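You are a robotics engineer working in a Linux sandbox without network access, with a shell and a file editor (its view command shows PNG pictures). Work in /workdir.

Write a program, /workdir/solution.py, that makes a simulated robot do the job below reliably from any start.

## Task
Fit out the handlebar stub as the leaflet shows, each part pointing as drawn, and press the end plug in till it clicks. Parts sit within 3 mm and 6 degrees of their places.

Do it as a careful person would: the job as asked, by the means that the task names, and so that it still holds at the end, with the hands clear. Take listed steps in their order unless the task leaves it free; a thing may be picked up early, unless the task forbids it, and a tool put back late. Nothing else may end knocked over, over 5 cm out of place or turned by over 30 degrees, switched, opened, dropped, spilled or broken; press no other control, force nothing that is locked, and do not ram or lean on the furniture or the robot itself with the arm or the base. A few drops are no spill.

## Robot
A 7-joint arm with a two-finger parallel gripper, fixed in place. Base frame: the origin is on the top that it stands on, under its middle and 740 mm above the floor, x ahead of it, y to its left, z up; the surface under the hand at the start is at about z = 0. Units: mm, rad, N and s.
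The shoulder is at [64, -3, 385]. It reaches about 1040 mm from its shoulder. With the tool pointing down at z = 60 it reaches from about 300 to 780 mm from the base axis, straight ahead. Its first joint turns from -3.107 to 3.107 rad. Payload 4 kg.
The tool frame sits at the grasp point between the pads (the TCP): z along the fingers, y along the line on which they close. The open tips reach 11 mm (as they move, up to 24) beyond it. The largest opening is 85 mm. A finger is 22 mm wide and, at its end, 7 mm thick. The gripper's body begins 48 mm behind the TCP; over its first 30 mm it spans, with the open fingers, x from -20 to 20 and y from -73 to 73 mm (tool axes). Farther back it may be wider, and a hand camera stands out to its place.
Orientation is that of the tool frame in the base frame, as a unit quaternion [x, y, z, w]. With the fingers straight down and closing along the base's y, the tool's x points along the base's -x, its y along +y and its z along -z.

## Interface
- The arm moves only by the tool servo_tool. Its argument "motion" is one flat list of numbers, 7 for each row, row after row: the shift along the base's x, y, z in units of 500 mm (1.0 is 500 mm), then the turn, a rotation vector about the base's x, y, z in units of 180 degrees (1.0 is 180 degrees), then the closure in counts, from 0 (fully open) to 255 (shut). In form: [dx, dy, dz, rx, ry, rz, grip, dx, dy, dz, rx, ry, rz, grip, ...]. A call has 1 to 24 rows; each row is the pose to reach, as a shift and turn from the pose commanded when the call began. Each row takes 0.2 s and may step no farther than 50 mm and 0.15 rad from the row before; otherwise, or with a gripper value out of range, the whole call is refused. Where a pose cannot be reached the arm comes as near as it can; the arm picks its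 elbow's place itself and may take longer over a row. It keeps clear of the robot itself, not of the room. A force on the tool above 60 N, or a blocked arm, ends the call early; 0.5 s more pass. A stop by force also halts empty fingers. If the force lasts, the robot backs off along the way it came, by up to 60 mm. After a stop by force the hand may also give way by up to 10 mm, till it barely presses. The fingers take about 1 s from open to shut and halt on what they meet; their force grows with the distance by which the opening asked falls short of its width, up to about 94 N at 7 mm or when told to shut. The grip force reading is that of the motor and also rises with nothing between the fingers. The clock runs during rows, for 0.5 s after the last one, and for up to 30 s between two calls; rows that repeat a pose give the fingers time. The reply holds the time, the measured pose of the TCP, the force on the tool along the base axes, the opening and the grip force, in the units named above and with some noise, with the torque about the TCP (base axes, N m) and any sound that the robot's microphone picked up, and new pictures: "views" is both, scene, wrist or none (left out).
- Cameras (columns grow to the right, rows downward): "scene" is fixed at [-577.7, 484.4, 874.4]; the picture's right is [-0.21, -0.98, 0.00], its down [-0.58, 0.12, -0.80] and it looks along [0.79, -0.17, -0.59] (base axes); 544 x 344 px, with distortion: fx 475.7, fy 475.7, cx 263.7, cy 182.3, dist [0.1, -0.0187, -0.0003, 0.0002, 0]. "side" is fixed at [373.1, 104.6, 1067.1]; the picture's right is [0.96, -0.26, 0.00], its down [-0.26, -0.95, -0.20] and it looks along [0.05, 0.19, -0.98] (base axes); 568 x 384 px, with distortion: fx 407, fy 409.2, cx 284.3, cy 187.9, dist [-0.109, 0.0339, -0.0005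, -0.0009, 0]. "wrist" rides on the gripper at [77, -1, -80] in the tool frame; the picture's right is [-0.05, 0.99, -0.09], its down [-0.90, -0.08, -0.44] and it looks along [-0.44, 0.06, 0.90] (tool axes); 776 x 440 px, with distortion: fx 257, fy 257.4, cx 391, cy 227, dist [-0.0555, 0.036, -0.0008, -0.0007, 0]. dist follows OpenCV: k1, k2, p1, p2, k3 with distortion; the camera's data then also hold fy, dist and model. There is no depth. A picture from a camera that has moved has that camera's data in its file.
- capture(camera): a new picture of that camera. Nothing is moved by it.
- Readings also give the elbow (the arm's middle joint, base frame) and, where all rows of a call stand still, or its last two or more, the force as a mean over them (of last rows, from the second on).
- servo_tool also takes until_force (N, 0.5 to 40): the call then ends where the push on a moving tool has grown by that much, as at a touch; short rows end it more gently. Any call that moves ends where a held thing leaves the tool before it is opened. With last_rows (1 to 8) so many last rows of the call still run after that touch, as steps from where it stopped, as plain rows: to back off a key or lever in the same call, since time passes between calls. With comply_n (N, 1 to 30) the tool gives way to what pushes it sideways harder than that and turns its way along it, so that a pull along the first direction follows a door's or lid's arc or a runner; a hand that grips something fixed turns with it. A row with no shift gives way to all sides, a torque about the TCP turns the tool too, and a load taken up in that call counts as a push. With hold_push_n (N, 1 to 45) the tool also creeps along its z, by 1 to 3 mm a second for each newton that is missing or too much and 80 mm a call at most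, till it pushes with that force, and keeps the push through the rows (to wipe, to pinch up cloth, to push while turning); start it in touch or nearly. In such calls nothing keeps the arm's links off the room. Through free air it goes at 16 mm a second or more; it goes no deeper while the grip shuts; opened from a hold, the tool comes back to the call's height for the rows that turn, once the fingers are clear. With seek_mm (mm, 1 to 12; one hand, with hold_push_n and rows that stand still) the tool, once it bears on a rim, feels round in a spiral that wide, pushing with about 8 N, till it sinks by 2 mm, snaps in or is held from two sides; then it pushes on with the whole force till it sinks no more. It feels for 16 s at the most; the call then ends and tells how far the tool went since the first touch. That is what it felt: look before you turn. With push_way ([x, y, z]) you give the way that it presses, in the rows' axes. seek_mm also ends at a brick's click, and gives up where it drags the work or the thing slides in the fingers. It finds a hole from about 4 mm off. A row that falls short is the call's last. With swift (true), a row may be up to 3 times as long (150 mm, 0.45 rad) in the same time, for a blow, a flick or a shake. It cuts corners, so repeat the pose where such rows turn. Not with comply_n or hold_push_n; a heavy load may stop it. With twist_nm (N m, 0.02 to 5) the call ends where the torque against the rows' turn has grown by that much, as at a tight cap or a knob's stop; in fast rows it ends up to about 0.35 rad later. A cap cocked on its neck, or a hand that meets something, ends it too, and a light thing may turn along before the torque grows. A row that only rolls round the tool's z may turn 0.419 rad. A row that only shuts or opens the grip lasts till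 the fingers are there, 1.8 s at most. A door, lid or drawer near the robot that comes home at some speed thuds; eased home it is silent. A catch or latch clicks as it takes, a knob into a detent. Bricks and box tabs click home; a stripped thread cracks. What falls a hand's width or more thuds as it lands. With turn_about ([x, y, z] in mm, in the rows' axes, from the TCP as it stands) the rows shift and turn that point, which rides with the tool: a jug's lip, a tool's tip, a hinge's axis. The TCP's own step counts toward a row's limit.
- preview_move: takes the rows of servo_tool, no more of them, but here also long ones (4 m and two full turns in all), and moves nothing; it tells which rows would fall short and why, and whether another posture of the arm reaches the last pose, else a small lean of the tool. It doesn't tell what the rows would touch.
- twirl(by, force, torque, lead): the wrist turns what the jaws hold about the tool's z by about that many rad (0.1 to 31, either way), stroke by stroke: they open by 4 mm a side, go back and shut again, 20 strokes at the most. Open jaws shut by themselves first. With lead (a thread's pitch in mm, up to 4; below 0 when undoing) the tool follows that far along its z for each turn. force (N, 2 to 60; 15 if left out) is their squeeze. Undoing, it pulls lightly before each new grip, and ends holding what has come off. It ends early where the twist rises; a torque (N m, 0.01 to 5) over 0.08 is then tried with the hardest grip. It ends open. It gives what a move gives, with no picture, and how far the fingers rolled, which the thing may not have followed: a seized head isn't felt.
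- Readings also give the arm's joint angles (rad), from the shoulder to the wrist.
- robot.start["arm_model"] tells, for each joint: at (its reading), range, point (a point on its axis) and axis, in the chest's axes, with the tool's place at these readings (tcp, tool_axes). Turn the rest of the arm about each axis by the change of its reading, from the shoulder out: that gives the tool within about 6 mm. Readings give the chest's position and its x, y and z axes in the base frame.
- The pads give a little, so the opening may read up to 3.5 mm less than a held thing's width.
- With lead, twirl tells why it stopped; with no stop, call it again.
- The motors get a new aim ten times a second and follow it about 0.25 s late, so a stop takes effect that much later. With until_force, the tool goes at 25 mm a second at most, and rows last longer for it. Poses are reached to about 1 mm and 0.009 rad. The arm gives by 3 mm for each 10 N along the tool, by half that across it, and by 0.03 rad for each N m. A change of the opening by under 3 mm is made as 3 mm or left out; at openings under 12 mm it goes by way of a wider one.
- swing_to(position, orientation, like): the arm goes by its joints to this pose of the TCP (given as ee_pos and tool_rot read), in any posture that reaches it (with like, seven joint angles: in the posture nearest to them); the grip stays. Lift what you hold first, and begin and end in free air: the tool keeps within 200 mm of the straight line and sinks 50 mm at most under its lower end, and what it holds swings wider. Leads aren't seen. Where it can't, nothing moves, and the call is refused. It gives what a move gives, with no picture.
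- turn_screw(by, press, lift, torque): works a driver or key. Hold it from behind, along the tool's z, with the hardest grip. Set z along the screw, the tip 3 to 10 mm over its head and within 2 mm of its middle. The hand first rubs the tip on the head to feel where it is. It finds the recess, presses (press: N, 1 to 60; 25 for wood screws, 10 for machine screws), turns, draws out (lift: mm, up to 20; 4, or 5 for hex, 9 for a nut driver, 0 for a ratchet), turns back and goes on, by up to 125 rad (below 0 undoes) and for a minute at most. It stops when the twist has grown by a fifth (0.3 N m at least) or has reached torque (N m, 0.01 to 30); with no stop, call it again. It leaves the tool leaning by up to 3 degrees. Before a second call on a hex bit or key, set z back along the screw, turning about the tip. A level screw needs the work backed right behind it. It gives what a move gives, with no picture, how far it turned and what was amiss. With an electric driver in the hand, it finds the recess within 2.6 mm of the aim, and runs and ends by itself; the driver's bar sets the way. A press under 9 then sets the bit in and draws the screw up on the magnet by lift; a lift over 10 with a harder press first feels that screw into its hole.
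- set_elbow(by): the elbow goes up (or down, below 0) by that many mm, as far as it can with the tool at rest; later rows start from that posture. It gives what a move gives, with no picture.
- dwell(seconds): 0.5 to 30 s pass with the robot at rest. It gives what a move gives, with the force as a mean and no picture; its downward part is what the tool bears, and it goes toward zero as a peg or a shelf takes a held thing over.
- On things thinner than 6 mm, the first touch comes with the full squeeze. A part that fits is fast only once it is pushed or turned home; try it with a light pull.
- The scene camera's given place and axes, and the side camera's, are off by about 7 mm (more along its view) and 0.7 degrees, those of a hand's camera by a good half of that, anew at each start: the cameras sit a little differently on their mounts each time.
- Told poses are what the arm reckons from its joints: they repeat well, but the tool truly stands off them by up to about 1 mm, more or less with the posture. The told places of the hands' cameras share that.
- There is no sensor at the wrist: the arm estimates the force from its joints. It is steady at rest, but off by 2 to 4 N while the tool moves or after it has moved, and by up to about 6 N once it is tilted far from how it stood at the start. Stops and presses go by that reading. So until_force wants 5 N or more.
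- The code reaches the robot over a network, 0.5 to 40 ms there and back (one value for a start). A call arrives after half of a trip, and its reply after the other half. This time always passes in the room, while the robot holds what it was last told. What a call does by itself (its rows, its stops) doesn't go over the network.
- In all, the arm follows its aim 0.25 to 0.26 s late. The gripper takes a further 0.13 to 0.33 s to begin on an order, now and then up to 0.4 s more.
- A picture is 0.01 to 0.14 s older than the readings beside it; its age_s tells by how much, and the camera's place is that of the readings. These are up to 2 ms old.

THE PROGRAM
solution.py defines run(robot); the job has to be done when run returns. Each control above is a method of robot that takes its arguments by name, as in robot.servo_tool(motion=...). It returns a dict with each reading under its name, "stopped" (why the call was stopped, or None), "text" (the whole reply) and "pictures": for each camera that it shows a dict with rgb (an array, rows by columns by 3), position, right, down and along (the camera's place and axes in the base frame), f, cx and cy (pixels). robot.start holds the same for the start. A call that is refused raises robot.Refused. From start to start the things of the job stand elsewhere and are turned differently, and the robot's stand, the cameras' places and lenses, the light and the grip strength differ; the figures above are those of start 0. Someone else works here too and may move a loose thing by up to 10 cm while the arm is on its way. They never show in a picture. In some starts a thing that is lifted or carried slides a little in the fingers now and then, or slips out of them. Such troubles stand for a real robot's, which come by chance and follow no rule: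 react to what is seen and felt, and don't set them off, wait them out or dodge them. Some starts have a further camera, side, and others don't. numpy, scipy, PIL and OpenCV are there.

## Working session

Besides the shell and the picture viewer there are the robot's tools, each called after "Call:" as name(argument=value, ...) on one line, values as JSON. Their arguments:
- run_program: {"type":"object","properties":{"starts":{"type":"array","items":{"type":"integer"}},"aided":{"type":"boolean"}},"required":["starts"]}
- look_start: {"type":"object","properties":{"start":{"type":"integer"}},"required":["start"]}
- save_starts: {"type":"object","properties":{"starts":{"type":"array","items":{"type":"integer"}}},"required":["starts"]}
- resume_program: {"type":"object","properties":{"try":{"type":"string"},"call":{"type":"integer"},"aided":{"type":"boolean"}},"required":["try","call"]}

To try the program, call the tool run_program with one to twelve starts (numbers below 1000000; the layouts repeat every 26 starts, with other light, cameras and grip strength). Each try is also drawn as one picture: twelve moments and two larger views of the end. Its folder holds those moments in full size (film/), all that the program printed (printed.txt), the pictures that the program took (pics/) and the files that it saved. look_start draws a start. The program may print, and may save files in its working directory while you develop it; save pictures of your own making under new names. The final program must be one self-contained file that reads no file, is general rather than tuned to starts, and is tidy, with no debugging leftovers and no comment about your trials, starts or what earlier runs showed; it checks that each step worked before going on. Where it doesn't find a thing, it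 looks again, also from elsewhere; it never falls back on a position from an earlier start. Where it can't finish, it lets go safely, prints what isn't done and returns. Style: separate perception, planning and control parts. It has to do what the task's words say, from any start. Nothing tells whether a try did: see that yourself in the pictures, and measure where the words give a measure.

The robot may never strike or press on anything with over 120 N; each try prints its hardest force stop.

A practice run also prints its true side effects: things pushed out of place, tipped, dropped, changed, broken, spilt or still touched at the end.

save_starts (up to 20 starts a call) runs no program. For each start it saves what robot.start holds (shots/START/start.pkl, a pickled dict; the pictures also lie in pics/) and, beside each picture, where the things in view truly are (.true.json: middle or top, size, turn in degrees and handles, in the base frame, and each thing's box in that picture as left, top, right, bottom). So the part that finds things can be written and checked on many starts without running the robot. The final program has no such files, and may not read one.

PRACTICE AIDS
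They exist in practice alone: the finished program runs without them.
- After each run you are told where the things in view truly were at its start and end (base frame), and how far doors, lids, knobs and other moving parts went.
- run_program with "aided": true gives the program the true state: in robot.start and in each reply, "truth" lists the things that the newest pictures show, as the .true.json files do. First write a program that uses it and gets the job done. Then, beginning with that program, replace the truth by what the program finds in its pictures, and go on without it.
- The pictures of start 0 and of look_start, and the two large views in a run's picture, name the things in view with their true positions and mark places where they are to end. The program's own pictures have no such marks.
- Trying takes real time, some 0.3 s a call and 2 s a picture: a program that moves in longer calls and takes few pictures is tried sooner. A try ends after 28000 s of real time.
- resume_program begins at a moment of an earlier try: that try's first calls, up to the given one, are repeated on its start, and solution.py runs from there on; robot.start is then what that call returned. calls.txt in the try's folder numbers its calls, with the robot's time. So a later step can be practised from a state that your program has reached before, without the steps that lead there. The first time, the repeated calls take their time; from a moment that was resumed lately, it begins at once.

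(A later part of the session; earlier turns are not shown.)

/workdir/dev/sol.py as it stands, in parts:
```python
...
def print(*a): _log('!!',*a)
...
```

View /workdir/runs/107_start182/film.png

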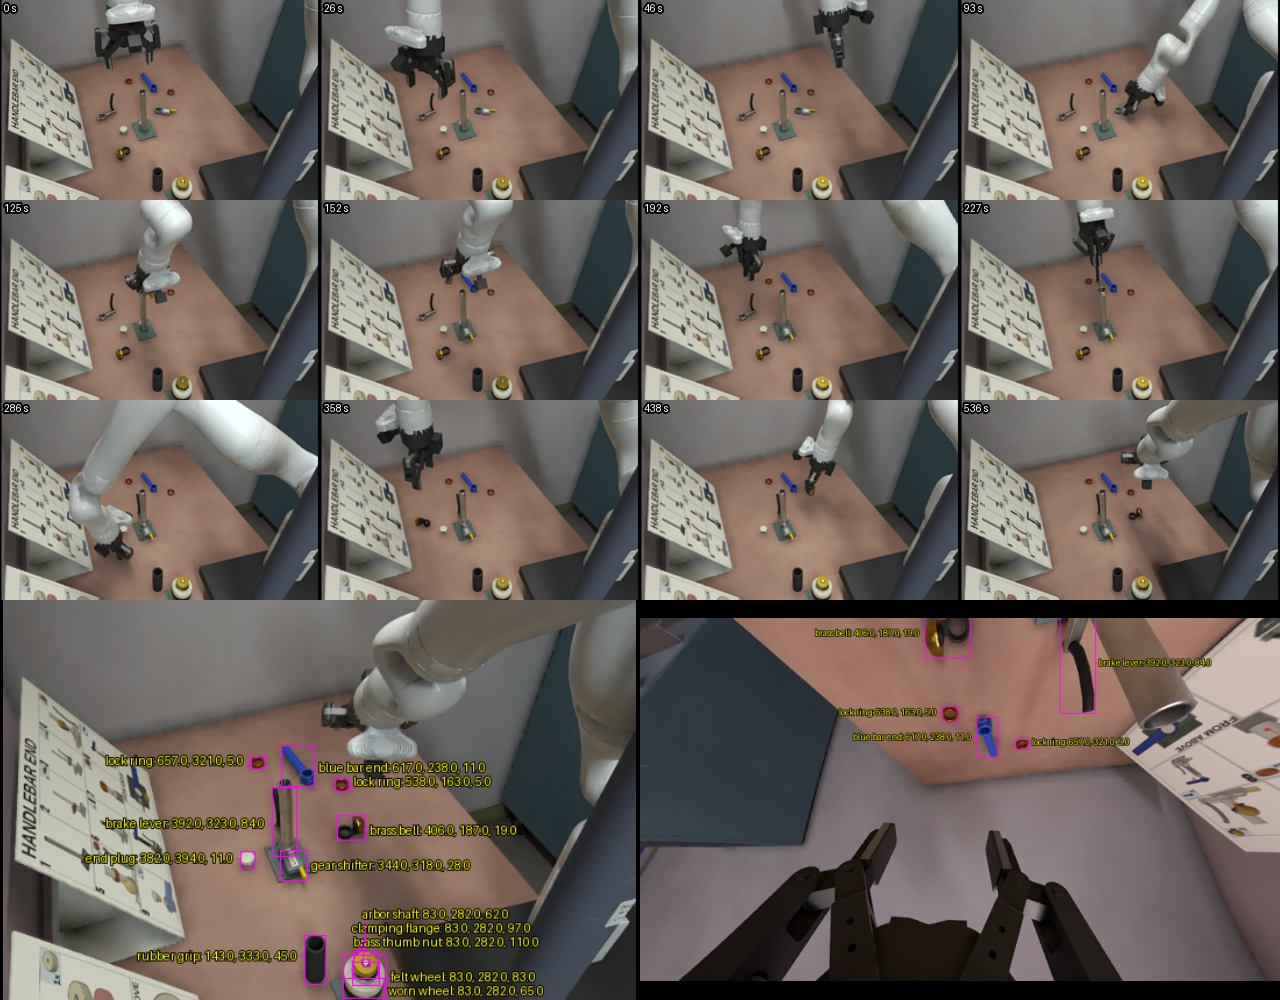

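```bash
cd /workdir; sed -n 2040,2680p solution.py
```

```text
# =============================================================================

SHUT = 1.5


class Setback(Exception):
    """A step didn't work; it may be tried again."""


class Hindered(Setback):
    """The arm didn't get where it was sent."""


class Impasse(Setback):
    """A setback that a further try seldom mends."""


class Arm:
    """Moves the arm and the fingers, and takes the pictures."""

    def __init__(self, robot):
        self.robot, self.reading = robot, robot.start
        self.kinematics, self.mount = Kinematics(robot.start), Mount()
        self.aim, self.asked_opening = self.pose, OPENINGS[-1]
        self.gripping, self.heard = False, ""

    @property
    def pose(self):
        return Pose(Rotation.from_quat(self.reading["tool_rot"]).as_matrix(),
                    self.reading["ee_pos"])

    @property
    def joints(self):
        return np.array(self.reading["joint angles"])

    @property
    def height(self):
        return self.reading["ee_pos"][2]

    @property
    def opening(self):
        return self.reading["grip_width"]

    @property
    def squeeze(self):
        return self.reading["grip_force"]

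    @property
    def held_width(self):
        """The opening with what the pads give under a light squeeze."""
        return self.opening - 0.8 + self.squeeze / 10

    @property
    def load(self):
        return self.reading["wrist_force"][2]

    @property
    def clicked(self):
        return "snap" in self.heard or "click" in self.heard

    def call(self, control, aim, **arguments):
        """Runs a control that ends at the aim. Tells whether it got there."""
        try:
            self.reading = getattr(self.robot, control)(**arguments)
        except self.robot.Refused as refusal:
            raise Hindered(f"a move was refused ({refusal})") from None
        self.heard += str(self.reading.get("heard", ""))
        arrived = not self.reading["stopped"] and self.pose.distance(aim, 60) < 3
        self.aim = aim if arrived else self.pose
        if self.gripping and (self.squeeze < 0.4 or self.opening < SHUT):
            self.gripping = False
            raise Setback("it slipped out of the fingers")
        return arrived

    def servo(self, rows, views="none", **options):
        closure = round(np.interp(self.asked_opening, OPENINGS, COUNTS))
        motion = [[*shift / 500, *spin / np.pi, closure] for shift, spin in map(self.aim.gap, rows)]
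        return self.call("servo_tool", rows[-1], motion=np.ravel(motion).tolist(), views=views,
                         **options)

    def trace(self, poses, step, **options):
        """Goes through the poses in straight lines. Tells whether nothing stopped it."""
        rows = []
        for a, b in zip([self.aim, *poses], poses):
            count = int(a.distance(b, 250) / step) + 1
            rows += [a.toward(b, (i + 1) / count) for i in range(count)]
        return all(self.servo(rows[i:i + 24], **options) for i in range(0, len(rows), 24))

    def reach(self, poses, step):
        """Goes through the poses, and makes up for ending short. Tells whether it got there."""
        return self.trace(poses, step) or not self.reading["stopped"] and self.trace(poses[-1:], 10)

    def move(self, poses, step=25):
        if not self.reach(poses, step):
            raise Hindered("the arm didn't reach a pose")

    def feel(self, poses, force=10, step=4):
        """Goes slowly through the poses. Tells whether it ended early at a touch."""
        for _ in range(5):
            if self.trace(poses, step, until_force=force):
                return False
            before, poses = self.pose, poses[-1:]
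            if self.trace(poses, step, until_force=force):
                return False
            if self.pose.distance(before, 0) < 3:
                break
        return True

    def swing(self, tool):
        for pose, joints in self.kinematics.legs(self.joints, tool):
            try:
                self.call("swing_to", pose, position=pose.p.tolist(), like=joints.tolist(),
                          orientation=Rotation.from_matrix(pose.R).as_quat().tolist())
            except Hindered:
                self.trace([pose], 20)
            if self.reading["stopped"] or self.pose.distance(pose, 60) > 12:
                raise Hindered("a swing didn't reach its end")

    def spread(self, opening):
        self.gripping, self.asked_opening = False, opening
        if not self.servo([self.aim] * 3):
            self.servo([self.aim] * 3)

    def grip(self, width, squeezes, force):
        """Squeezes a thing by one amount after the other till it is held with the force.
        Tells whether it is held at all."""
        for opening in width - np.array(squeezes):
            if opening < self.asked_opening and self.squeeze < force:
                self.spread(opening)
        self.gripping = self.squeeze > 1.1 and SHUT < self.opening < width + 4
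        return self.gripping

    def wring(self, centre, depth):
        """Sinks by a depth while turning to and fro round the vertical through a centre."""
        sways = 7.5 * DEG * np.array([1, 2, 1, 0, -1, -2, -1, 0])
        self.servo([self.aim.turned(turn(Z * sway), centre).shifted(-depth * i / len(sways) * Z)
                    for i, sway in enumerate(sways, 1)])

    def press(self, force, rows, **options):
        """Pushes straight down with the force, from where the tool stands."""
        self.servo([self.aim] * rows, hold_push_n=force, push_way=[0, 0, -1], **options)
        self.aim = self.pose

    def look(self):
        self.servo([self.aim], views="wrist")
        return View(self.reading["pictures"]["wrist"], self.mount,
                    hand_in_sight(self.pose, self.opening))


# =============================================================================
# The job
# =============================================================================

MOST_STEPS = 50
MOST_IMPASSES = 3
MOST_CORRECTIONS = 5
MOST_OFFERS = 5

# A fitted part is set straight once it seems to be off by more than this share of its tolerance.
SAFE_SHARE = 0.53

# By how much the fingers fall short of a part's width, step by step, and the force that is enough.
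FIRM_GRIP = (7, 11), 40
SOFT_GRIP = (3, 9.5, 13), 4
# By how much they open beyond the bore in an outward hold, in which they give by their springs.
OUTWARD_SPREAD = 6.5

FEELING_SPOTS = [radius * heading(yaw) for radius, first in ((0.9, 0), (1.7, 2)) for yaw in ALL_YAWS[first::4]]


@dataclass
class Hold:
    """A part in the fingers, the way by which it was taken, and how often it may still
    be offered to the tube before it is set down and taken anew."""

    part: Part
    grasp: Grasp
    source: Access
    offers: int

    @property
    def squashed(self):
        return self.part.kind.soft and not self.grasp.in_bore


class Job:
    """Fits the parts one after the other, checking each step."""

    def __init__(self, robot):
        self.arm = Arm(robot)
        self.scene = self.hand = None
        self.target = self.way = self.hold = None
        self.stack_checked, self.impasses = True, 0
        self.shunned, self.corrected = [], []

    def planner(self, tight=False):
        return Planner(self.scene, self.hand, self.arm.kinematics, self.shunned, tight)

    # Looking round

    def views_from(self, poses):
        self.arm.spread(OPENINGS[-1])
        views = []
        for pose in poses:
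            try:
                self.arm.swing(pose)
                views.append(self.arm.look())
            except Hindered:
                continue
        return views

    def survey(self):
        arm, kinematics = self.arm, self.arm.kinematics
        spots = spot_stub_feet([View(p, Mount()) for p in arm.reading["pictures"].values()])
        ahead = [520 * heading(bearing(arm.pose.p) + a * DEG) for a in (0, -35, 35, -70, 70)]
        for place in [*spots[:3], *ahead]:
            views = self.views_from(viewpoints(kinematics, place, FIRST_LOOKS))
            stub = find_stub(views, place) if views else None
            if stub:
                views = self.views_from(viewpoints(kinematics, stub.pose.p, SURVEY)) or views
                self.scene = Scene(stub, views)
                self.hand = Hand(views[0].hand.pose.inverse() @ views[0].pose)
                return
        raise Setback("the stub wasn't found")

    def look_round(self, place, looks=SEARCH):
        planner = self.planner()
        poses = [pose for pose in viewpoints(self.arm.kinematics, place, looks)
                 if planner.over_relief([pose.shifted(-40 * Z)], OPENINGS[-1])]
        views = self.views_from(poses)
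        if views:
            self.scene.find_missing(views)

    def look_for(self, parts):
        """Looks for what has left its place, and farther round if none of the parts is
        known. Returns those that are. One that is nowhere on the top may be on the tube."""
        scene = self.scene
        while scene.lost_at:
            place = scene.lost_at.pop()
            if scene.missing:
                self.look_round(place)
        for offset in [0 * Z] + [230 * heading(a * DEG) for a in range(20 * self.impasses, 360, 60)]:
            if not any(part.body for part in parts):
                self.look_round(scene.stub.pose.p + offset, SEARCH if offset.any() else SURVEY)
        if not any(part.body for part in parts):
            self.leave_on_stub(parts[0])
            raise Impasse("it wasn't found on the top")
        return [part for part in parts if part.body]

    def check_stack(self):
        place = self.scene.stub.pose.p + self.scene.stack[-1].kind.height / 2 * Z
        views = self.views_from(viewpoints(self.arm.kinematics, place, INSPECTION))
        if not views:
            raise Setback("the stub couldn't be looked at")
        self.scene.check_stack(views)
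        self.stack_checked = True

    # Moving along a planned way

    def enter(self, way):
        self.withdraw()
        self.target = way.poses[0]
        self.arm.swing(way.poses[-1])
        self.way = way

    def carry_to(self, way):
        """Enters a way with the held part, by a low route if there is one: it can't fall far from there."""
        arm, hold, source = self.arm, self.hold, self.way
        route = source and self.planner().low_route(hold.part, hold.grasp, arm.joints, source, way)
        if route and arm.reach(source.stretch(arm.height, route[0].p[2]) + route, 15):
            self.target, self.way = way.poses[0], way
        else:
            self.enter(way)

    def stretch_to(self, rise):
        return self.way.stretch(self.arm.height, self.way.height_after(rise))

    def sink_to(self, height, force=10, step=4):
        """Goes straight down. Tells whether it ended early at a touch."""
        return self.arm.feel([self.arm.aim.shifted((height - self.arm.aim.p[2]) * Z)], force, step)

    def withdraw(self):
        if self.way:
            way = self.way.passing(self.arm.pose)
            *poses, top = way.stretch(self.arm.height, way.poses[-1].p[2])
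            self.arm.reach([*poses, self.arm.kinematics.drawn_in(top)], 15)
            if self.arm.height < top.p[2] - 15:
                raise Hindered("the hand didn't come clear")
            self.way = None

    # Taking, carrying and letting go

    def approach(self, part, way):
        """Brings the open fingers round a part, looking at it on the way down. Returns the last view."""
        arm, scene, views, missing = self.arm, self.scene, [], self.scene.missing
        part.body = way.body
        play = ON_STUB if part in scene.stack else STANDING if part.upright else LYING
        self.enter(way)
        arm.spread(way.free_opening)
        for rise in (200, 100, 40, 0):
            if rise >= 100 and play is not ON_STUB:
                arm.move(self.stretch_to(rise))
            elif arm.feel(self.stretch_to(rise)) and arm.height > self.way.poses[0].p[2] + 2.5:
                raise Hindered("the hand met something on its way down")
            view, before = arm.look(), part.body
            if rise >= 100:
                scene.watch(view)
            if part.body and not scene.follow(part, [view], play, earlier=views) and play is not ON_STUB:
                part.missed_at, part.close_views = (*part.missed_at, part.body.middle), (view,)
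                scene.forget(part)
            if scene.missing != missing or part.body.distance_moved(way.body) > 7:
                raise Setback("things aren't where they were")
            views = [view] if part.body.distance_moved(before) > 3 else [*views, view]
            self.way = way.ending_at(part.body.pose @ way.grasp.tool)
        if arm.pose.distance(self.way.poses[0], 0) > (0.7 if way.grasp.in_bore else 2):
            arm.feel(self.way.poses[:1])
        return view

    def take(self, move):
        arm, part, way, grasp = self.arm, move.part, move.picking, move.picking.grasp
        view = self.approach(part, way)
        hold = Hold(part, grasp, way, MOST_OFFERS * (move.purpose is Purpose.MOUNT))
        part.attempts += move.purpose is Purpose.MOUNT
        if grasp.outward:
            arm.spread(grasp.width + OUTWARD_SPREAD)
        elif not arm.grip(grasp.width, *(SOFT_GRIP if hold.squashed else FIRM_GRIP)):
            arm.spread(way.opening)
            if part not in self.scene.stack:
                part.tried += (grasp,)
                self.scene.forget(part)
            raise Hindered("the fingers didn't get hold of it")
        across = arm.pose.R[:, 1]
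        centred = part.body.pose.shifted(across * (across @ (arm.pose.p - self.way.poses[0].p)))
        self.hold, hold.grasp = hold, replace(grasp, tool=centred.inverse() @ arm.pose)
        if grasp.in_bore:
            self.confirm_shape(view)
        if grasp.outward:
            arm.move(self.stretch_to(10), 2)

    def confirm_shape(self, before):
        """Lets go of a part that has lost the outline that it had in the view before."""
        part, view = self.hold.part, self.arm.look()
        standing, others = part.body, self.scene.bodies(part)
        self.check_held(view)
        if support(part.body, [view], others) < 0.75 * support(standing, [before], others):
            self.let_go().body = standing
            raise Setback("it doesn't stay round in this grasp")

    def track_held(self):
        part = self.hold.part
        part.body = part.body.at(self.arm.pose @ self.hold.grasp.tool.inverse())
        return part

    def check_held(self, view, on_stub=False):
        """Sees how the part sits in the fingers. Tells whether it was made out."""
        part, grasp, tool = self.track_held(), self.hold.grasp, self.arm.pose
        play = BY_BORE if grasp.in_bore else IN_HAND
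        if part.kind is PLUG and self.scene.on_tube(part):
            play = PUSHED
        if self.hold.squashed:
            shape = part.kind.shape.flattened(grasp.tool.R[:, 1], min(1, self.arm.held_width / grasp.width))
            part.body, play = replace(part.body, shape=shape), SQUASHED
        seen = self.scene.follow(part, [view], *([ON_STUB] if on_stub else [play, tool @ PAD_MIDDLE]))
        part.body = replace(part.body, shape=part.kind.shape)
        self.hold.grasp = replace(grasp, tool=part.body.pose.inverse() @ tool)
        return seen

    def keep_to(self, way, offset=0):
        """Fits the way to the grasp as it now is. Tells whether that could be done without a new plan."""
        tool = way.body.pose @ self.hold.grasp.tool
        higher = np.clip(tool.p[2] - way.poses[0].p[2], 0, 30)
        near = tool.distance(way.poses[0].shifted(higher * Z), 100) <= (13 if way.grasp.in_bore else 7)
        if near:
            self.way = way.ending_at(tool.shifted(offset))
        return near

    def let_go(self):
        part, self.hold = self.track_held(), None
        self.arm.spread(self.way.free_opening)
        return part

    def touch_down(self, sure):
        """Lowers the held part onto the top and lets it go. Unless it is sure to stand
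        where the way leads, it is to be looked for."""
        arm, way, grasp = self.arm, self.way, self.hold.grasp
        early = arm.feel(self.stretch_to(3)) or arm.feel(self.stretch_to(-1), 6, 0.5)
        sure = sure and not (early and arm.height > way.poses[0].p[2] + 3)
        part = self.let_go()
        if sure and part.upright:
            part.body = way.body
        else:
            part.tried += (grasp,)
            self.scene.forget(part)

    def set_down(self, way, plans_left=MOST_OFFERS):
        """Puts the held part on the top by a planned way, else back where it was. One that
        has slid in the fingers is kept low while the way is planned anew."""
        hold = self.hold
        self.carry_to(way or hold.source)
        seen = way and self.check_held(self.arm.look())
        sure = seen and self.keep_to(way)
        if seen and not sure and plans_left:
            self.set_down(self.planner().setting_down(hold.part, way.in_grasp(hold.grasp)), plans_left - 1)
        else:
            self.arm.move(self.stretch_to(50))
            self.touch_down(sure)

    def drag(self, way):
        """Draws the held part just over the top to where the way leads."""
        arm = self.arm
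        self.way, self.target = way, way.poses[0]
        if arm.feel([arm.aim.shifted(6 * Z), way.poses[0].shifted(6 * Z)], 12, 5):
            raise Hindered("it met something on the top")
        self.touch_down(True)

    # Fitting

    def confirm_hold(self, view):
        if not self.check_held(view):
            self.hold.offers = 0
            raise Setback("it isn't in the fingers as it was taken")

    def line_up(self, way):
        """Holds the part just over the tube. Returns the tool's height as they meet."""
        arm, scene = self.arm, self.scene
        rim = scene.tube_top[2] - way.body.bottom
        self.carry_to(way)
        for gap in (HEADROOM, 5):
            arm.move(self.stretch_to(rim + gap), 12)
            view = arm.look()
            self.confirm_hold(view)
            if not self.keep_to(way, scene.tube_offset(view)):
                raise Setback("it slid in the fingers")
        arm.move(self.stretch_to(rim + 4), 3)
        return self.way.poses[0].p[2] + rim

    def thread_on(self, rim):
        """Brings the held part onto the tube's end. Tells whether it went on straight.
        An outward hold is too weak to slide it there, so it is tried spot by spot."""
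        arm, part, kind = self.arm, self.hold.part, self.hold.part.kind
        above, entered = arm.aim, rim - kind.lead - 0.5
        self.sink_to(entered - 3.5, kind.push, 0.8)
        if self.hold.grasp.outward:
            for spot in FEELING_SPOTS:
                if arm.height > entered:
                    arm.move([above.shifted(spot)], 2)
                    self.sink_to(entered - 3.5, kind.push, 0.8)
        elif arm.height > entered:
            arm.press(kind.push, 3, seek_mm=4)
        self.confirm_hold(arm.look())
        return self.scene.on_tube(part) and part.body.axis[2] > np.cos(6 * DEG)

    def uncock(self):
        """Frees a part that jams on the tube: a soft one by setting it upright and wringing
        it, another by raising the side on which it is held."""
        arm, part, top = self.arm, self.hold.part, self.scene.tube_top
        self.check_held(arm.look())
        if part.kind.soft:
            arm.trace([arm.pose.turned(turn_onto(part.body.axis, unit(part.body.axis + 2 * Z)), top)], 3)
            for depth in (5, 7):
                arm.wring(top, depth)
        else:
            hinge = unit(np.cross(arm.pose.p - part.body.pose.p, Z))
            arm.trace([arm.pose.turned(turn(hinge * 2 * DEG), part.body.pose.p)], 3)

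    def lower(self):
        """Brings the held part down the tube and lets it go just over the way's end,
        since a push would turn the loose parts below."""
        arm, way = self.arm, self.way
        for _ in range(10 if self.hold.squashed else 4):
            end = max(way.poses[0].p[2], arm.height + way.body.pose.p[2] - self.track_held().body.pose.p[2])
            if arm.height < end + 4 or not self.sink_to(end + 3, 12) or arm.height < end + 20:
                self.leave_on_stub(self.let_go())
                return
            self.uncock()
        self.hold.offers = 0
        raise Setback("it stuck on the tube")

    def leave_on_stub(self, part):
        if part not in self.scene.stack:
            self.scene.stack.append(part)
        part.body, self.stack_checked = self.scene.seat(part), False

    def mount(self, way):
        self.hold.offers -= 1
        if not self.thread_on(self.line_up(way)):
            raise Setback("it didn't go onto the tube")
        self.lower()

    def straighten(self, way):
        """Turns the held part round the tube to where the way leads. A plug or a soft part
        that only hung on the tube's end is to be put on anew."""
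        self.check_held(self.arm.look(), on_stub=True)
        start, grasp, kind = self.hold.part.body.pose, self.hold.grasp, self.hold.part.kind
        end = Pose(way.body.pose.R, np.append(way.body.pose.p[:2], start.p[2] + 1))
        self.arm.feel([start.toward(end, share) @ grasp.tool for share in np.linspace(0.2, 1, 5)], 12)
        self.way = way
        if (kind is PLUG or kind.soft) and start.p[2] > self.scene.tube_top[2] - 10:
            self.hold.offers = 0 if kind.soft else MOST_OFFERS
            raise Setback("it only hung on the tube's end")
        self.lower()

    def carry_out(self, move):
        if move.purpose is Purpose.STRAIGHTEN:
            self.corrected.append(move.part)
            self.stack_checked = False
        self.take(move)
        {Purpose.MOUNT: self.mount, Purpose.SHIFT: self.set_down, Purpose.DRAG: self.drag,
         Purpose.STRAIGHTEN: self.straighten}[move.purpose](move.placing)

    def deliver(self):
        """Goes on with a part that is still held after a setback."""
        hold = self.hold
        if hold.part in self.scene.stack:
            self.scene.stack.remove(hold.part)
        planner = self.planner()
        way = planner.mounting(hold.part, hold.grasp) if hold.offers else None
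        if way and not way.blockers:
            self.mount(way)
        else:
            hold.offers, self.way = 0, replace(hold.source, grasp=hold.grasp, poses=[self.arm.aim])
            self.set_down(planner.setting_down(hold.part, self.way))

    def press_plug(self):
        """Presses on the plug's cap with the tips of the shut fingers."""
        arm, plug = self.arm, self.scene.stack[-1]
        above = viewpoints(arm.kinematics, self.scene.stub.pose.p, STRAIGHT_DOWN)[0]
        home = Pose(above.R, self.scene.seat(plug).point(8 * Z) + finger_reach(0) * Z)
        self.enter(Access(plug.body, None, 0, [home, above], 0, []))
        arm.spread(0)
        self.stack_checked = False
        self.sink_to(home.p[2] + 16)
        self.sink_to(home.p[2] - 2, 8, 1)
        for force in (25, 45):
            if not arm.clicked:
                arm.press(force, 8)
        while not arm.clicked and arm.load < 52 and arm.height > home.p[2] - 3 and not arm.reading["stopped"]:
            arm.servo([arm.aim.shifted(-1.5 * Z)] * 2)
        if not arm.clicked:
            raise Impasse("the plug didn't click")

    # The order of things

    def recover(self):
        """Takes note of a part that has slipped out, and brings the hand up. A part that
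        won't come off the tube is left on it. The fingers don't feel an outward hold."""
        arm, scene = self.arm, self.scene
        if self.hold and not (arm.gripping or self.hold.grasp.outward):
            part, self.hold = self.track_held(), None
            if part in scene.stack or part in scene.due and scene.off_tube(part.body) < 15:
                self.leave_on_stub(part)
            else:
                scene.forget(part)
                self.stack_checked = False
            if self.way:
                arm.spread(self.way.opening)
        try:
            self.withdraw()
        except Hindered:
            if self.hold and scene.on_tube(self.track_held()):
                self.leave_on_stub(self.let_go())
            raise

    def correction(self):
        """The move that sets the lowest crooked part straight, or None."""
        moves = (self.planner().straightening(part) for part in self.scene.stack
                 if not self.scene.sits_well(part, SAFE_SHARE) and self.corrected.count(part) < MOST_CORRECTIONS)
        return next(filter(None, moves), None)

    def step(self, count):
        """Does the next thing toward having so many parts fitted. Tells whether they are."""
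        scene = self.scene
        self.recover()
        if self.hold:
            self.deliver()
            return False
        if scene.stack and not self.stack_checked:
            self.check_stack()
        move = self.correction()
        if not move and len(scene.stack) < count:
            parts = self.look_for(scene.due)
            move = self.planner().next_move(parts) or self.planner(tight=True).next_move(parts)
            if not move:
                self.shunned.clear()
                parts[0].attempts += 1
                scene.forget(parts[0])
                raise Impasse("the hand has no way to it")
        if move:
            self.carry_out(move)
        elif count == len(LEAFLET_ORDER) and not self.arm.clicked:
            self.press_plug()
        else:
            return True
        return False

    def fit(self, count):
        self.shunned, self.impasses, self.arm.heard = [], 0, ""
        for _ in range(MOST_STEPS):
            try:
                if self.step(count):
                    return
            except Setback as setback:
                print(f"Step {count}, {LEAFLET_ORDER[count - 1].name}: {setback}.")
                if isinstance(setback, Hindered) and self.target:
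                    self.shunned.append(self.target)
                self.impasses += isinstance(setback, Impasse)
                if self.impasses == MOST_IMPASSES:
                    break
        raise Setback("too many tries failed")

    def stand_down(self):
        """Puts down what is still held and brings the hand clear."""
        for _ in range(MOST_OFFERS):
            try:
                self.recover()
                if self.hold:
                    self.hold.offers = 0
                    self.deliver()
            except Setback as setback:
                print(f"Letting go: {setback}.")

    def run(self):
        done = 0
        try:
            self.survey()
            while done < len(LEAFLET_ORDER):
                self.fit(done + 1)
                done += 1
        except Setback as setback:
            print(f"Stopped: {setback}.")
        finally:
            self.stand_down()
        faults = [f"the {part.kind.name} doesn't seem to sit as drawn"
                  for part in (self.scene.stack[:done] if done else []) if not self.scene.sits_well(part, 0.9)]
        faults += [f"the {kind.name} isn't fitted" for kind in LEAFLET_ORDER[done:]]
        print(f"Not done: {'; '.join(faults)}." if faults else "All parts are fitted and the plug has clicked.")


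def run(robot):
    Job(robot).run()
```

```bash
cd /workdir; sed -n 140,180p runs/107_start182/calls.txt | tr '\n' ';'; tail -n 12 runs/107_start182/calls.txt | tr '\n' ';'
```

```text
140 352.2 s swing_to;141 355.1 s swing_to;142 358.1 s swing_to;143 361.0 s swing_to;144 361.7 s servo_tool;145 364.6 s swing_to;146 367.6 s swing_to;147 368.4 s servo_tool;148 388.6 s swing_to;149 390.1 s servo_tool;150 391.2 s servo_tool;151 391.9 s servo_tool;152 393.8 s servo_tool;153 394.5 s servo_tool;154 398.6 s servo_tool;155 399.3 s servo_tool;156 402.6 s servo_tool;157 403.3 s servo_tool;158 406.1 s servo_tool;159 407.6 s servo_tool;160 412.9 s servo_tool;161 418.2 s servo_tool;162 419.7 s servo_tool;163 420.4 s servo_tool;164 432.3 s servo_tool;165 437.6 s servo_tool;166 442.9 s servo_tool;167 448.0 s servo_tool;168 448.7 s servo_tool;169 450.4 s servo_tool;170 453.4 s servo_tool;171 455.9 s servo_tool;172 457.8 s servo_tool;173 461.7 s servo_tool;174 462.4 s servo_tool;175 463.1 s servo_tool;176 463.8 s servo_tool;177 464.5 s servo_tool;178 465.2 s servo_tool;179 465.9 s servo_tool;180 466.6 s servo_tool;267 527.8 s servo_tool;268 528.5 s servo_tool;269 529.2 s servo_tool;270 529.9 s servo_tool;271 530.6 s servo_tool;272 531.3 s servo_tool;273 532.0 s servo_tool;274 532.7 s servo_tool;275 533.4 s servo_tool;276 534.1 s servo_tool;277 534.8 s servo_tool;278 535.5 s servo_tool;
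```

```bash
cd /workdir; sed -n 1385,1525p solution.py; sed -n 1643,1684p solution.py
cat > solution.py <<'EOF'
import pickle
def run(robot):
    s = robot.start
    print(s["text"][:900])
    pickle.dump({k: v for k, v in s.items() if k != "pictures"}, open("s.pkl", "wb"))
    for d in ([0,0,15],[0,0,60],[0,0,150],[15,0,15],[-15,0,15],[0,15,15],[0,-15,15]):
        r = robot.preview_move(motion=[d[0]/500,d[1]/500,d[2]/500,0,0,0,100])
        print(d, r["text"][:420])
EOF
```

```text
    def tube_offset(self, view):
        """How far the tube's end seems to stand off its place from the arm's posture."""
        end = replace(self.stub, shape=TUBE_END)
        seen = refine(end, [view], (0.3, 0.3, 0.12, 0, 0, 0), (2.5, 1.5, 1), self.bodies()[1:])
        return seen.pose.p - end.pose.p


# =============================================================================
# Planning
# =============================================================================

def tool_turn(yaw, lean=0.0):
    """The tool pointing down with its camera toward yaw; a lean lowers the camera."""
    return turn(Z * yaw) @ turn(Y * lean) @ np.diag([1.0, -1.0, -1.0])


class Kinematics:
    """The arm's postures with the elbow up."""

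    def __init__(self, start):
        model = start["arm_model"]
        chest = Pose(np.transpose(start["chest axes"]), start["chest position"])
        self.known = np.array(model["at"])
        self.limits = np.array(model["range"])
        self.pivots, self.axes = chest(model["point"]), unit(model["axis"]) @ chest.R.T
        self.tool = chest @ Pose(Rotation.from_matrix(model["tool_axes"]).as_matrix().T, model["tcp"])
        self.stretched, pivots, axes = self.forward(np.zeros(7))
        self.senses = np.sign(axes[:, 1] + axes[:, 2])
        self.shoulder = np.append(pivots[0, :2], pivots[1, 2])
        self.sideways = pivots[5, 1] - pivots[0, 1]
        self.upper, self.fore, self.hand = np.diff([*pivots[1::2, 2], self.stretched.p[2]])
        self.spans = (abs(self.upper + self.fore * np.exp(1j * (self.limits[3, 1] - 0.04))),
                      self.upper + self.fore - 11)

    def forward(self, joints):
        """The tool's pose, and each joint's pivot and axis."""
        moved, pivots, axes = Pose(), [], []
        for pivot, axis, angle in zip(self.pivots, self.axes, joints - self.known):
            pivots.append(moved(pivot))
            axes.append(moved.R @ axis)
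            moved = moved @ Pose().turned(turn(axis * angle), pivot)
        return moved @ self.tool, np.array(pivots), np.array(axes)

    def wrist(self, tool):
        """The wrist's place from the shoulder."""
        return tool((0, 0, -self.hand)) - self.shoulder

    def reaches(self, tool):
        wrist = self.wrist(tool)
        return np.hypot(*wrist[:2]) > 150 and self.spans[0] < np.linalg.norm(wrist) < self.spans[1]

    def drawn_in(self, tool):
        """The tool's pose, drawn toward the robot as far as it takes to reach it."""
        wrist = self.wrist(tool)
        excess = np.hypot(*wrist[:2]) - np.sqrt((self.spans[1] - 1) ** 2 - wrist[2] ** 2)
        return tool.shifted(-max(excess, 0) * heading(bearing(wrist)))

    def posture(self, tool, near=None):
        """Joint angles for a pose in reach, continuing those of a pose nearby."""
        wrist = self.wrist(tool)
        radius = np.hypot(*wrist[:2])
        out = np.sqrt(radius ** 2 - self.sideways ** 2)
        waist = bearing(wrist) - np.arcsin(self.sideways / radius)
        elbow = np.arccos(np.clip((out ** 2 + wrist[2] ** 2 - self.upper ** 2 - self.fore ** 2)
                                  / (2 * self.upper * self.fore), -1, 1))
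        lift = np.arctan2(out, wrist[2]) - np.arctan2(
            self.fore * np.sin(elbow), self.upper + self.fore * np.cos(elbow))
        rest = (turn(Z * waist) @ turn(Y * (lift + elbow))).T @ tool.R @ self.stretched.R.T
        joints = self.senses * [waist, lift, 0, elbow, np.arctan2(rest[1, 2], rest[0, 2]),
                                angle_between(rest[:, 2], Z), np.arctan2(rest[2, 1], -rest[2, 0])]
        near = np.zeros(7) if near is None else near
        if abs(wrap(joints[4] - near[4])) > np.pi / 2 + abs(joints[5]):
            joints[4:] = joints[4] + np.pi, -joints[5], joints[6] + np.pi
        return near + wrap(joints - near)

    def postures(self, poses, joints=None):
        """Joint angles for poses that follow one another."""
        return np.array([joints := self.posture(pose, joints) for pose in poses])

    def line(self, joints, start, end):
        """Poses of the tool on a straight line, rolling the way that the joints allow."""
        first, last, poses = self.posture(start, joints), self.posture(end), []
        for share in np.linspace(0, 1, 2 + int(start.distance(end, 0) / 15 + np.abs(last - first).max() * 10)):
            between, rolled = start.toward(end, share), self.forward(first + share * (last - first))[0].R
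            along = unit(start.R[:, 2] + share * (end.R[:, 2] - start.R[:, 2]))
            poses.append(Pose(turn_onto(rolled[:, 2], along) @ rolled, between.p))
        return poses

    def legs(self, joints, tool):
        """Poses and postures that lead from the joints to the tool's pose without sinking."""
        start = self.forward(joints)[0]
        low, high = (self.limits + (0.02, -0.02)).T
        end, legs = np.clip(self.posture(tool), low, high), []
        for share in np.linspace(0, 1, 2 + int(np.abs(end - joints).max()))[1:-1]:
            posture = joints + share * (end - joints)
            pose = self.forward(posture)[0]
            tilt = angle_between(pose.R[2], start.R[2] + share * (tool.R[2] - start.R[2]))
            height = start.toward(tool, share).p[2] + 80 * tilt
            raised = self.posture(self.drawn_in(pose.shifted((height - pose.p[2]) * Z)), posture)
            raised[5] = min(raised[5], high[5] - 0.15)
            legs.append((self.forward(raised)[0], posture))
        return legs + [(tool, end)]

    def strain(self, joints):
        """Grows from 0 as joints come near their ends and the upper arm near the robot's
        mast; over 1 the other joints can't make up for it."""
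        upper_arm = np.linspace(self.shoulder, self.forward(joints)[1][3], 20)[:, :2]
        crowding = max(0, 140 - np.linalg.norm(upper_arm - MAST, axis=1).min()) / 60
        joints = joints.copy()
        if abs(joints[5]) < 0.25:
            joints[4], joints[6] = 0, joints[4] + joints[6]
        room = np.minimum(joints - self.limits[:, 0], self.limits[:, 1] - joints)
        return crowding + max(0, 0.7 - 2 * room[[4, 6]].min(), 1.2 - 6 * room[[0, 1, 5]].min())


# Looks at a place: the camera's side (degrees from the far one), how far out and how high.
FIRST_LOOKS = ((150, 100, 400), (90, 60, 400))
SURVEY = ((150, 160, 345), (120, 15, 300), (90, 160, 345), (30, 160, 345), (0, 15, 300),
          (-30, 160, 345), (-90, 160, 345), (-120, 15, 300), (-150, 160, 345))
SEARCH = ((135, 70, 330), (45, 70, 330), (-45, 70, 330), (-135, 70, 330))
INSPECTION = ((150, 80, 305), (30, 80, 305), (-90, 80, 305))
STRAIGHT_DOWN = ((90, 0, 305), (-90, 0, 305), (0, 0, 305))


def viewpoints(kinematics, place, looks):
    """The tool's poses for those of the looks that the arm can take."""
    poses = []
    for side, out, height in looks:
        yaw = bearing(place - kinematics.shoulder) + side * DEG
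        tool = Pose(tool_turn(yaw, -out / 16 * DEG), place + out * heading(yaw) + height * Z)
        poses.append(kinematics.drawn_in(tool))
    return [p for p in poses if kinematics.reaches(p) and kinematics.strain(kinematics.posture(p)) < 1]


LEANS = range(-55, 46, 5)


@dataclass(frozen=True, eq=False)
class Grasp:
    """The tool's pose in a part's frame. Grasps of one family mount a part alike. Some
@dataclass(eq=False)
class Access:
    """A way for the hand to a body: poses from the grasp up to where the arm may swing."""

    body: Body
    grasp: Grasp
    opening: float
    poses: list
    cost: float
    blockers: list

    @property
    def free_opening(self):
        """The opening at which the fingers are free of the body."""
        return 0 if self.grasp.outward else self.opening

    def height_after(self, rise):
        return min(self.poses[0].p[2] + rise, self.poses[-1].p[2])

    def at_height(self, height):
        x, y, z = np.transpose([pose.p for pose in self.poses])
        return Pose(self.poses[0].R, (np.interp(height, z, x), np.interp(height, z, y), height))

    def stretch(self, start, end):
        """The poses on the way from one height of the tool to another."""
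        passed = [pose for pose in self.poses if (pose.p[2] - start) * (pose.p[2] - end) < 0]
        return passed[::-1 if end < start else 1] + [self.at_height(end)]

    def in_grasp(self, grasp):
        return replace(self, grasp=grasp, body=self.body.at(self.poses[0] @ grasp.tool.inverse()))

    def ending_at(self, tool):
        return replace(self, poses=[tool.shifted(pose.p - self.poses[0].p) for pose in self.poses])

    def passing(self, tool):
        return self.ending_at(tool.shifted(self.poses[0].p - self.at_height(tool.p[2]).p))


Purpose = Enum("Purpose", "MOUNT SHIFT DRAG STRAIGHTEN")


@dataclass
```

Call:
resume_program(try="107_start182", call=173)

```text
start 182: the program ran to its end; ended at 462 s after 7 calls; force stops 0; side effects: none; picture: runs/108_start182/film.png
truly, at the start (base frame, mm): gear shifter middle [436.0, 219.0, 7.0], turned 64.0 degrees; brake lever middle [479.0, 441.0, 50.0], turned -68.0 degrees; brass bell middle [288.0, 412.0, 19.0], turned -139.0 degrees; lock ring middle [657.0, 321.0, 5.0], turned -64.0 degrees; rubber grip middle [143.0, 333.0, 45.0], turned 31.0 degrees; lock ring middle [538.0, 163.0, 5.0], turned 38.0 degrees; blue bar end middle [617.0, 238.0, 11.0], turned 12.0 degrees; end plug middle [382.0, 394.0, 11.0], turned -112.0 degrees; brass thumb nut middle [83.0, 282.0, 110.0], turned 6.0 degrees; clamping flange middle [83.0, 282.0, 97.0], turned 6.0 degrees; felt wheel middle [83.0, 282.0, 83.0], turned 6.0 degrees; worn wheel middle [83.0, 282.0, 65.0], turned 6.0 degrees; arbor shaft middle [83.0, 282.0, 62.0], turned 6.0 degrees; handlebar leaflet middle [461.0, 635.0, 136.0], turned 5.0 degrees
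truly, at the end (base frame, mm): gear shifter middle [344.0, 318.0, 28.0], turned 5.0 degrees; brake lever middle [392.0, 323.0, 84.0], turned 6.0 degrees; brass bell middle [406.0, 187.0, 19.0], turned 2.0 degrees; lock ring middle [657.0, 321.0, 5.0], turned -64.0 degrees; rubber grip middle [143.0, 333.0, 45.0], turned 31.0 degrees; lock ring middle [538.0, 163.0, 5.0], turned 38.0 degrees; blue bar end middle [617.0, 238.0, 11.0], turned 12.0 degrees; end plug middle [382.0, 394.0, 11.0], turned -112.0 degrees; brass thumb nut middle [83.0, 282.0, 110.0], turned 6.0 degrees; clamping flange middle [83.0, 282.0, 97.0], turned 6.0 degrees; felt wheel middle [83.0, 282.0, 83.0], turned 6.0 degrees; worn wheel middle [83.0, 282.0, 65.0], turned 6.0 degrees; arbor shaft middle [83.0, 282.0, 62.0], turned 6.0 degrees
time_s: 461.7
ee_pos: [402.0, 186.6, 262.4]
tool_rot: [0.111, 0.921, -0.01, 0.374]
wrist_force: [-1.2, 1.1, -0.8]
wrist_torque: [0.05, -0.27, -0.08]
grip_width: 70.3
grip_force: 0.1
joint angles: [1.934, 0.656, 1.307, 2.464, 1.009, -0.009, 1.04]
elbow: [-23.0, 247.9, 714.8]
out of reach, approached as far as the arm can: row 17 (row 17: the arm would meet the robot's body; short by 14.0 mm and 0.0 rad)
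joints allow a turn about the tool's z of: [4.887, -0.524]
chest position: [-0.1, 0.1, 384.8]
chest axes: [[1.0, 0.0, 0.0], [0.0, 1.0, 0.0], [0.0, 0.0, 1.0]]
[0, 0, 15] would fall short: row 1 (row 1: the arm would meet the robot's body; short by 14.0 mm and 0.0 rad; another posture of the arm reaches the last pose)
[0, 0, 60] would fall short: row 1 (row 1: the arm would meet the robot's body; short by 59.0 mm and 0.0 rad; another posture of the arm reaches the last pose)
[0, 0, 150] would fall short: row 1 (row 1: the arm would meet the robot's body; short by 149.0 mm and 0.0 rad; another posture of the arm reaches the last pose)
[15, 0, 15] every row is in reach
[-15, 0, 15] would fall short: row 1 (row 1: the arm would meet the robot's body; short by 21.0 mm and 0.0 rad; another posture of the arm reaches the last pose)
[0, 15, 15] would fall short: row 1 (row 1: the arm would meet the robot's body; short by 19.0 mm and 0.0 rad; another posture of the arm reaches the last pose)
[0, -15, 15] would fall short: row 1 (row 1: the arm would meet the robot's body; short by 20.0 mm and 0.0 rad; another posture of the arm reaches the last pose)
```

```bash
cd /workdir; cp dev/final_v5.py solution.py; ls -d runs/108*
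```

```text
runs/108_start182
```

```bash
cd /workdir; cat > solution.py <<'EOF'
def run(robot):
    r = robot.set_elbow(by=300)
    print(r["text"][:700], r["stopped"])
    r = robot.servo_tool(motion=[0,0,15/500,0,0,0,45, 0,0,30/500,0,0,0,45, 0,0,45/500,0,0,0,45, 0,0,60/500,0,0,0,45])
    print(r["text"][:700])
    for by in (300, 1000):
        try:
            r = robot.set_elbow(by=by)
            print(r["text"][:700], r["stopped"])
        except robot.Refused as e:
            print("refused", e)
EOF
```

```text
(no output)
```

Call:
resume_program(try="107_start182", call=173)

```text
start 182: the program ran to its end; ended at 468 s after 4 calls; force stops 0; side effects: none; picture: runs/109_start182/film.png
truly, at the start (base frame, mm): gear shifter middle [436.0, 219.0, 7.0], turned 64.0 degrees; brake lever middle [479.0, 441.0, 50.0], turned -68.0 degrees; brass bell middle [288.0, 412.0, 19.0], turned -139.0 degrees; lock ring middle [657.0, 321.0, 5.0], turned -64.0 degrees; rubber grip middle [143.0, 333.0, 45.0], turned 31.0 degrees; lock ring middle [538.0, 163.0, 5.0], turned 38.0 degrees; blue bar end middle [617.0, 238.0, 11.0], turned 12.0 degrees; end plug middle [382.0, 394.0, 11.0], turned -112.0 degrees; brass thumb nut middle [83.0, 282.0, 110.0], turned 6.0 degrees; clamping flange middle [83.0, 282.0, 97.0], turned 6.0 degrees; felt wheel middle [83.0, 282.0, 83.0], turned 6.0 degrees; worn wheel middle [83.0, 282.0, 65.0], turned 6.0 degrees; arbor shaft middle [83.0, 282.0, 62.0], turned 6.0 degrees; handlebar leaflet middle [461.0, 635.0, 136.0], turned 5.0 degrees
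truly, at the end (base frame, mm): gear shifter middle [344.0, 318.0, 28.0], turned 5.0 degrees; brake lever middle [392.0, 323.0, 84.0], turned 6.0 degrees; brass bell middle [406.0, 187.0, 19.0], turned 2.0 degrees; lock ring middle [657.0, 321.0, 5.0], turned -64.0 degrees; rubber grip middle [143.0, 333.0, 45.0], turned 31.0 degrees; lock ring middle [538.0, 163.0, 5.0], turned 38.0 degrees; blue bar end middle [617.0, 238.0, 11.0], turned 12.0 degrees; end plug middle [382.0, 394.0, 11.0], turned -112.0 degrees; brass thumb nut middle [83.0, 282.0, 110.0], turned 6.0 degrees; clamping flange middle [83.0, 282.0, 97.0], turned 6.0 degrees; felt wheel middle [83.0, 282.0, 83.0], turned 6.0 degrees; worn wheel middle [83.0, 282.0, 65.0], turned 6.0 degrees; arbor shaft middle [83.0, 282.0, 62.0], turned 6.0 degrees
time_s: 466.1
ee_pos: [402.1, 186.4, 262.3]
tool_rot: [0.111, 0.921, -0.01, 0.374]
wrist_force: [-1.2, 1.2, -0.8]
wrist_torque: [0.05, -0.27, -0.1]
grip_width: 70.3
grip_force: 0.1
joint angles: [1.93, 0.653, 1.302, 2.463, 0.881, -0.003, 1.168]
elbow: [-22.1, 246.8, 715.0]
out of reach, approached as far as the arm can: row 1
chest position: [-0.1, 0.1, 384.8]
chest axes: [[1.0, 0.0, 0.0], [0.0, 1.0, 0.0], [0.0, 0.0, 1.0]] None
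time_s: 466.8
ee_pos: [402.1, 186.5, 263.3]
tool_rot: [0.111, 0.92, -0.01, 0.375]
wrist_force: [-1.1, 1.2, -0.9]
wrist_torque: [0.04, -0.27, -0.08]
grip_width: 70.3
grip_force: 0.1
joint angles: [1.934, 0.651, 1.306, 2.463, 0.883, -0.002, 1.168]
elbow: [-22.9, 246.1, 716.2]
out of reach, approached as far as the arm can: row 1 (row 1: the arm would meet the robot's body; short by 14.0 mm and 0.0 rad)
joints allow a turn about the tool's z of: [4.712, -0.524]
chest position: [-0.1, 0.1, 384.8]
chest axes: [[1.0, 0.0, 0.0], [0.0, 1.0, 0.0], [0.0, 0.0, 1.0]]
time_s: 467.6
ee_pos: [402.1, 186.5, 263.2]
tool_rot: [0.111, 0.92, -0.01, 0.375]
wrist_force: [-1.1, 1.2, -0.9]
wrist_torque: [0.03, -0.27, -0.08]
grip_width: 70.3
grip_force: 0.2
joint angles: [1.934, 0.651, 1.306, 2.463, 0.883, -0.002, 1.168]
elbow: [-23.1, 246.8, 716.0]
out of reach, approached as far as the arm can: row 1
chest position: [-0.1, 0.1, 384.8]
chest axes: [[1.0, 0.0, 0.0], [0.0, 1.0, 0.0], [0.0, 0.0, 1.0]] None
refused 1000 is not a number from -400 to 400
```

```bash
cd /workdir; cp dev/final_v5.py solution.py; grep -l "didn't reach\|come clear\|was refused" runs/*/printed.txt | tail -n 30 | tr '\n' ' '; sed -n '/def sits_well/,/def tube_offset/p' solution.py; sed -n '/def straightening/,/^    def [a-z_]*(self/p' solution.py
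```

```text
runs/010_start0/printed.txt runs/010_start5/printed.txt runs/012_start5/printed.txt runs/015_start0/printed.txt runs/015_start3/printed.txt runs/093_start95/printed.txt runs/096_start158/printed.txt runs/103_start170/printed.txt runs/107_start182/printed.txt     def sits_well(self, part, share):
        """Whether a fitted part is down and points right within a share of its tolerance."""
        return self.is_down(part) and (
            part.kind.round or abs(self.yaw_on_stub(part.body)) < share * part.kind.tolerance * DEG)

    def search_for(self, part, views, alone=True):
        return Search(part.kind.shape, self.stub.scale, views, self.palette, self.bodies(part), alone)

    def sight(self, part, body, views):
        """How many times over the views show a body of the part."""
        return sum(view.shows(body.skin, self.bodies(part)).mean() for view in views)

    def locate(self, part, views):
        """The part's body on the top, or None. It is looked for upright and fallen; in doubt
        also leaning on something, and then in front of known things too. The less likely
        a pose is, the more merit it has to show."""
        def consider(finder, places, ups, count, leeway, doubt):
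            rests = [turn_onto(unit(up), Z) for up in ups]
            for guess in finder.guesses(places[:1 + 24 // len(ups)], self.level, rests, count, 3):
                body = refine(guess, views, leeway, (4, 2.5, 1.5, 1), search.known)
                if allowed[self.relief.index(body.middle)] and self.sight(part, body, views) > 1.4:
                    found.append((search.merit(body) - doubt - 0.06 * part.misses_near(body), body))
            return max(found, key=lambda result: result[0])

        views, part.close_views = [*views, *part.close_views], ()
        search, allowed = self.search_for(part, views), self.relief.top & ~self.clutter
        seeds, found = search.seeds(self.relief.places + 8 * Z, allowed, 6), [(0.2, None)]
        consider(search, seeds, [Z], 1 if part.kind.round else 4, (5, 5, 0, 0, 0, 0.2), 0)
        score, best = consider(search, seeds, part.kind.fallen, 7, (5, 5, 0.3, 0.05, 0.05, 0.2), 0.05)
        if score < 0.42 or part.misses_near(best):
            leaning = (5, 5, 2, 0.2, 0.2, 0.2), 0.09
            score, best = consider(search, seeds, ALL_DIRECTIONS, 16, *leaning)
            if best:
                score, best = consider(self.search_for(part, views, alone=False), [best.middle],
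                                       ALL_DIRECTIONS, 60, *leaning)
        return best if score > 0.33 else None

    def locate_on_stub(self, part, views):
        """The body of the part that went on last, or None. It may be at any height and
        turn, or hang cocked on the tube's end."""
        search, seat = self.search_for(part, views, alone=False), self.seat(part)
        turns = [seat.pose.R @ turn(Z * yaw) for yaw in ([0] if part.kind.round else ALL_YAWS)]
        level = [Pose(rotation, seat.pose.p + rise * Z) for rotation in turns
                 for rise in np.arange(0, self.tube_top[2] - seat.bottom + 1, 8)]
        on_end = Pose(p=(seat.pose.p[2] - seat.bottom) * Z)
        cocked = [Pose(turn(heading(side) * tilt * DEG) @ rotation, self.tube_top - 4 * Z) @ on_end
                  for rotation in turns for side in ALL_YAWS[::2] for tilt in (12, 28, 44)]
        bodies = []
        for poses, leeway in ((level, (0.2, 0.2, 1, 0.005, 0.005, 0.2)), (cocked, (1, 1, 1, 0.1, 0.1, 0.2))):
            bodies += [refine(guess, views, leeway, (4, 2.5, 1.5, 1), search.known, guess.pose)
                       for guess in sorted(map(seat.at, poses), key=search.colour_share)[-4:]]
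        return search.best(bodies, 0.33)

    def find_missing(self, views):
        """Looks for the parts that are missing, and for those that seem to have moved."""
        for view in views:
            self.relief.carve(view, self.palette)
        moved = [part for part in self.loose if self.sight(part, part.body, views) > 1.5
                 and support(part.body, views, self.bodies(part)) < 0.35]
        plainest_last = BAR_END, RING, GRIP, SHIFTER, BELL, PLUG, LEVER
        for part in sorted(self.missing + moved, key=lambda p: plainest_last.index(p.kind)):
            part.body = self.locate(part, views) or part.body
        if not self.missing:
            self.clutter = np.isfinite(self.relief.heights(self.bodies()))

    def forget(self, part):
        self.lost_at.append(np.append(part.body.middle[:2], self.level))
        part.body = None

    def watch(self, view):
        """Forgets the loose parts in whose place the view shows the bare top."""
        for part in self.loose:
            inside, others = part.body.point(part.kind.shape.filling[::7]), self.bodies(part)
            seen = view.shows(inside, others)
            bare = sample(self.palette.read(view)[1], view.project(inside[seen]))
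            if seen.mean() > 0.5 and bare.mean() > 0.6 and support(part.body, [view], others) < 0.3:
                self.forget(part)

    def follow(self, part, views, play, frame=None, earlier=()):
        """Fits a part anew, also to the earlier views unless it has had a jolt since.
        Tells whether the views bear it out, as far as they show it."""
        others = self.bodies(part)
        frame = frame or Pose(p=part.body.pose.p if part in self.stack else part.body.middle)
        if self.sight(part, part.body, views) < 0.25:
            return True
        body = refine(part.body, [*earlier, *views], play.usual, play.blurs, others, frame)
        nudges = [0 * np.array(play.jolt)] + [sign * n for n in np.diag(play.jolt) if n.any() for sign in (-1, 1)]
        starts = [frame @ Pose(turn(n[3:]), n[:3]) @ frame.inverse() @ part.body.pose for n in nudges]
        bodies = [body] + [refine(body.at(start), views, np.maximum(np.divide(play.jolt, 4.5), play.usual),
                                  (8, 5, 3, 2, 1.2, 0.8), others, frame) for start in starts]
        shares = list(map(self.search_for(part, views, alone=False).colour_share, bodies))
        bodies = [b for b, share in zip(bodies, shares) if share > shares[0] - 0.25]
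        supports = [support(b, views, others) - 0.15 * (b is not body) for b in bodies]
        if max(supports) < play.least:
            return False
        body = bodies[np.argmax(supports)]
        unspun = Pose(turn_onto(part.body.axis, body.axis) @ part.body.pose.R, body.pose.p)
        part.body = body.at(unspun) if part.kind.round else body
        return True

    def check_stack(self, views):
        """Fits the parts on the stub anew. Forgets the last one if it isn't there."""
        last = self.stack[-1]
        for part in self.stack[:-1]:
            if not part.kind.round:
                self.follow(part, views, ON_STUB)
        self.follow(last, views, ON_STUB)
        body = (self.search_for(last, views, alone=False).best([last.body], 0.25)
                or self.locate_on_stub(last, views))
        if body:
            last.body = body
        else:
            self.forget(self.stack.pop())

    def tube_offset(self, view):
    def straightening(self, part):
        """A move that turns a fitted part toward its seat and brings it down, or None.
        One that is down already is best taken far from the tube."""
        scene, down = self.scene, self.scene.is_down(part)
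        yaw = scene.yaw_on_stub(part.body)
        yaw -= 0 if part.kind.round else np.clip(yaw, -40 * DEG, 40 * DEG)
        turned = part.body.at(scene.seat(part).pose @ Pose(turn(Z * yaw)))
        for grasp in sorted(grasps_of(part.kind, self.scale, bool(down)),
                            key=lambda grasp: grasp.cost - down * np.hypot(*grasp.spot[:2]) / 10):
            picking = self.access(part, part.body, grasp, on_stub=True, aslant=down)
            if picking and all(self.clearance([picking.poses[0]] * 2, grasp.width, other.body) > -1
                               for other in scene.stack if other is not part):
                placing = (self.access(part, turned, grasp, on_stub=True, aslant=True) if down
                           else self.mounting(part, grasp, [yaw]))
                if placing and not picking.blockers + placing.blockers:
                    return Move(Purpose.STRAIGHTEN, part, picking, placing)
        return None

    def next_move(self, parts):
```

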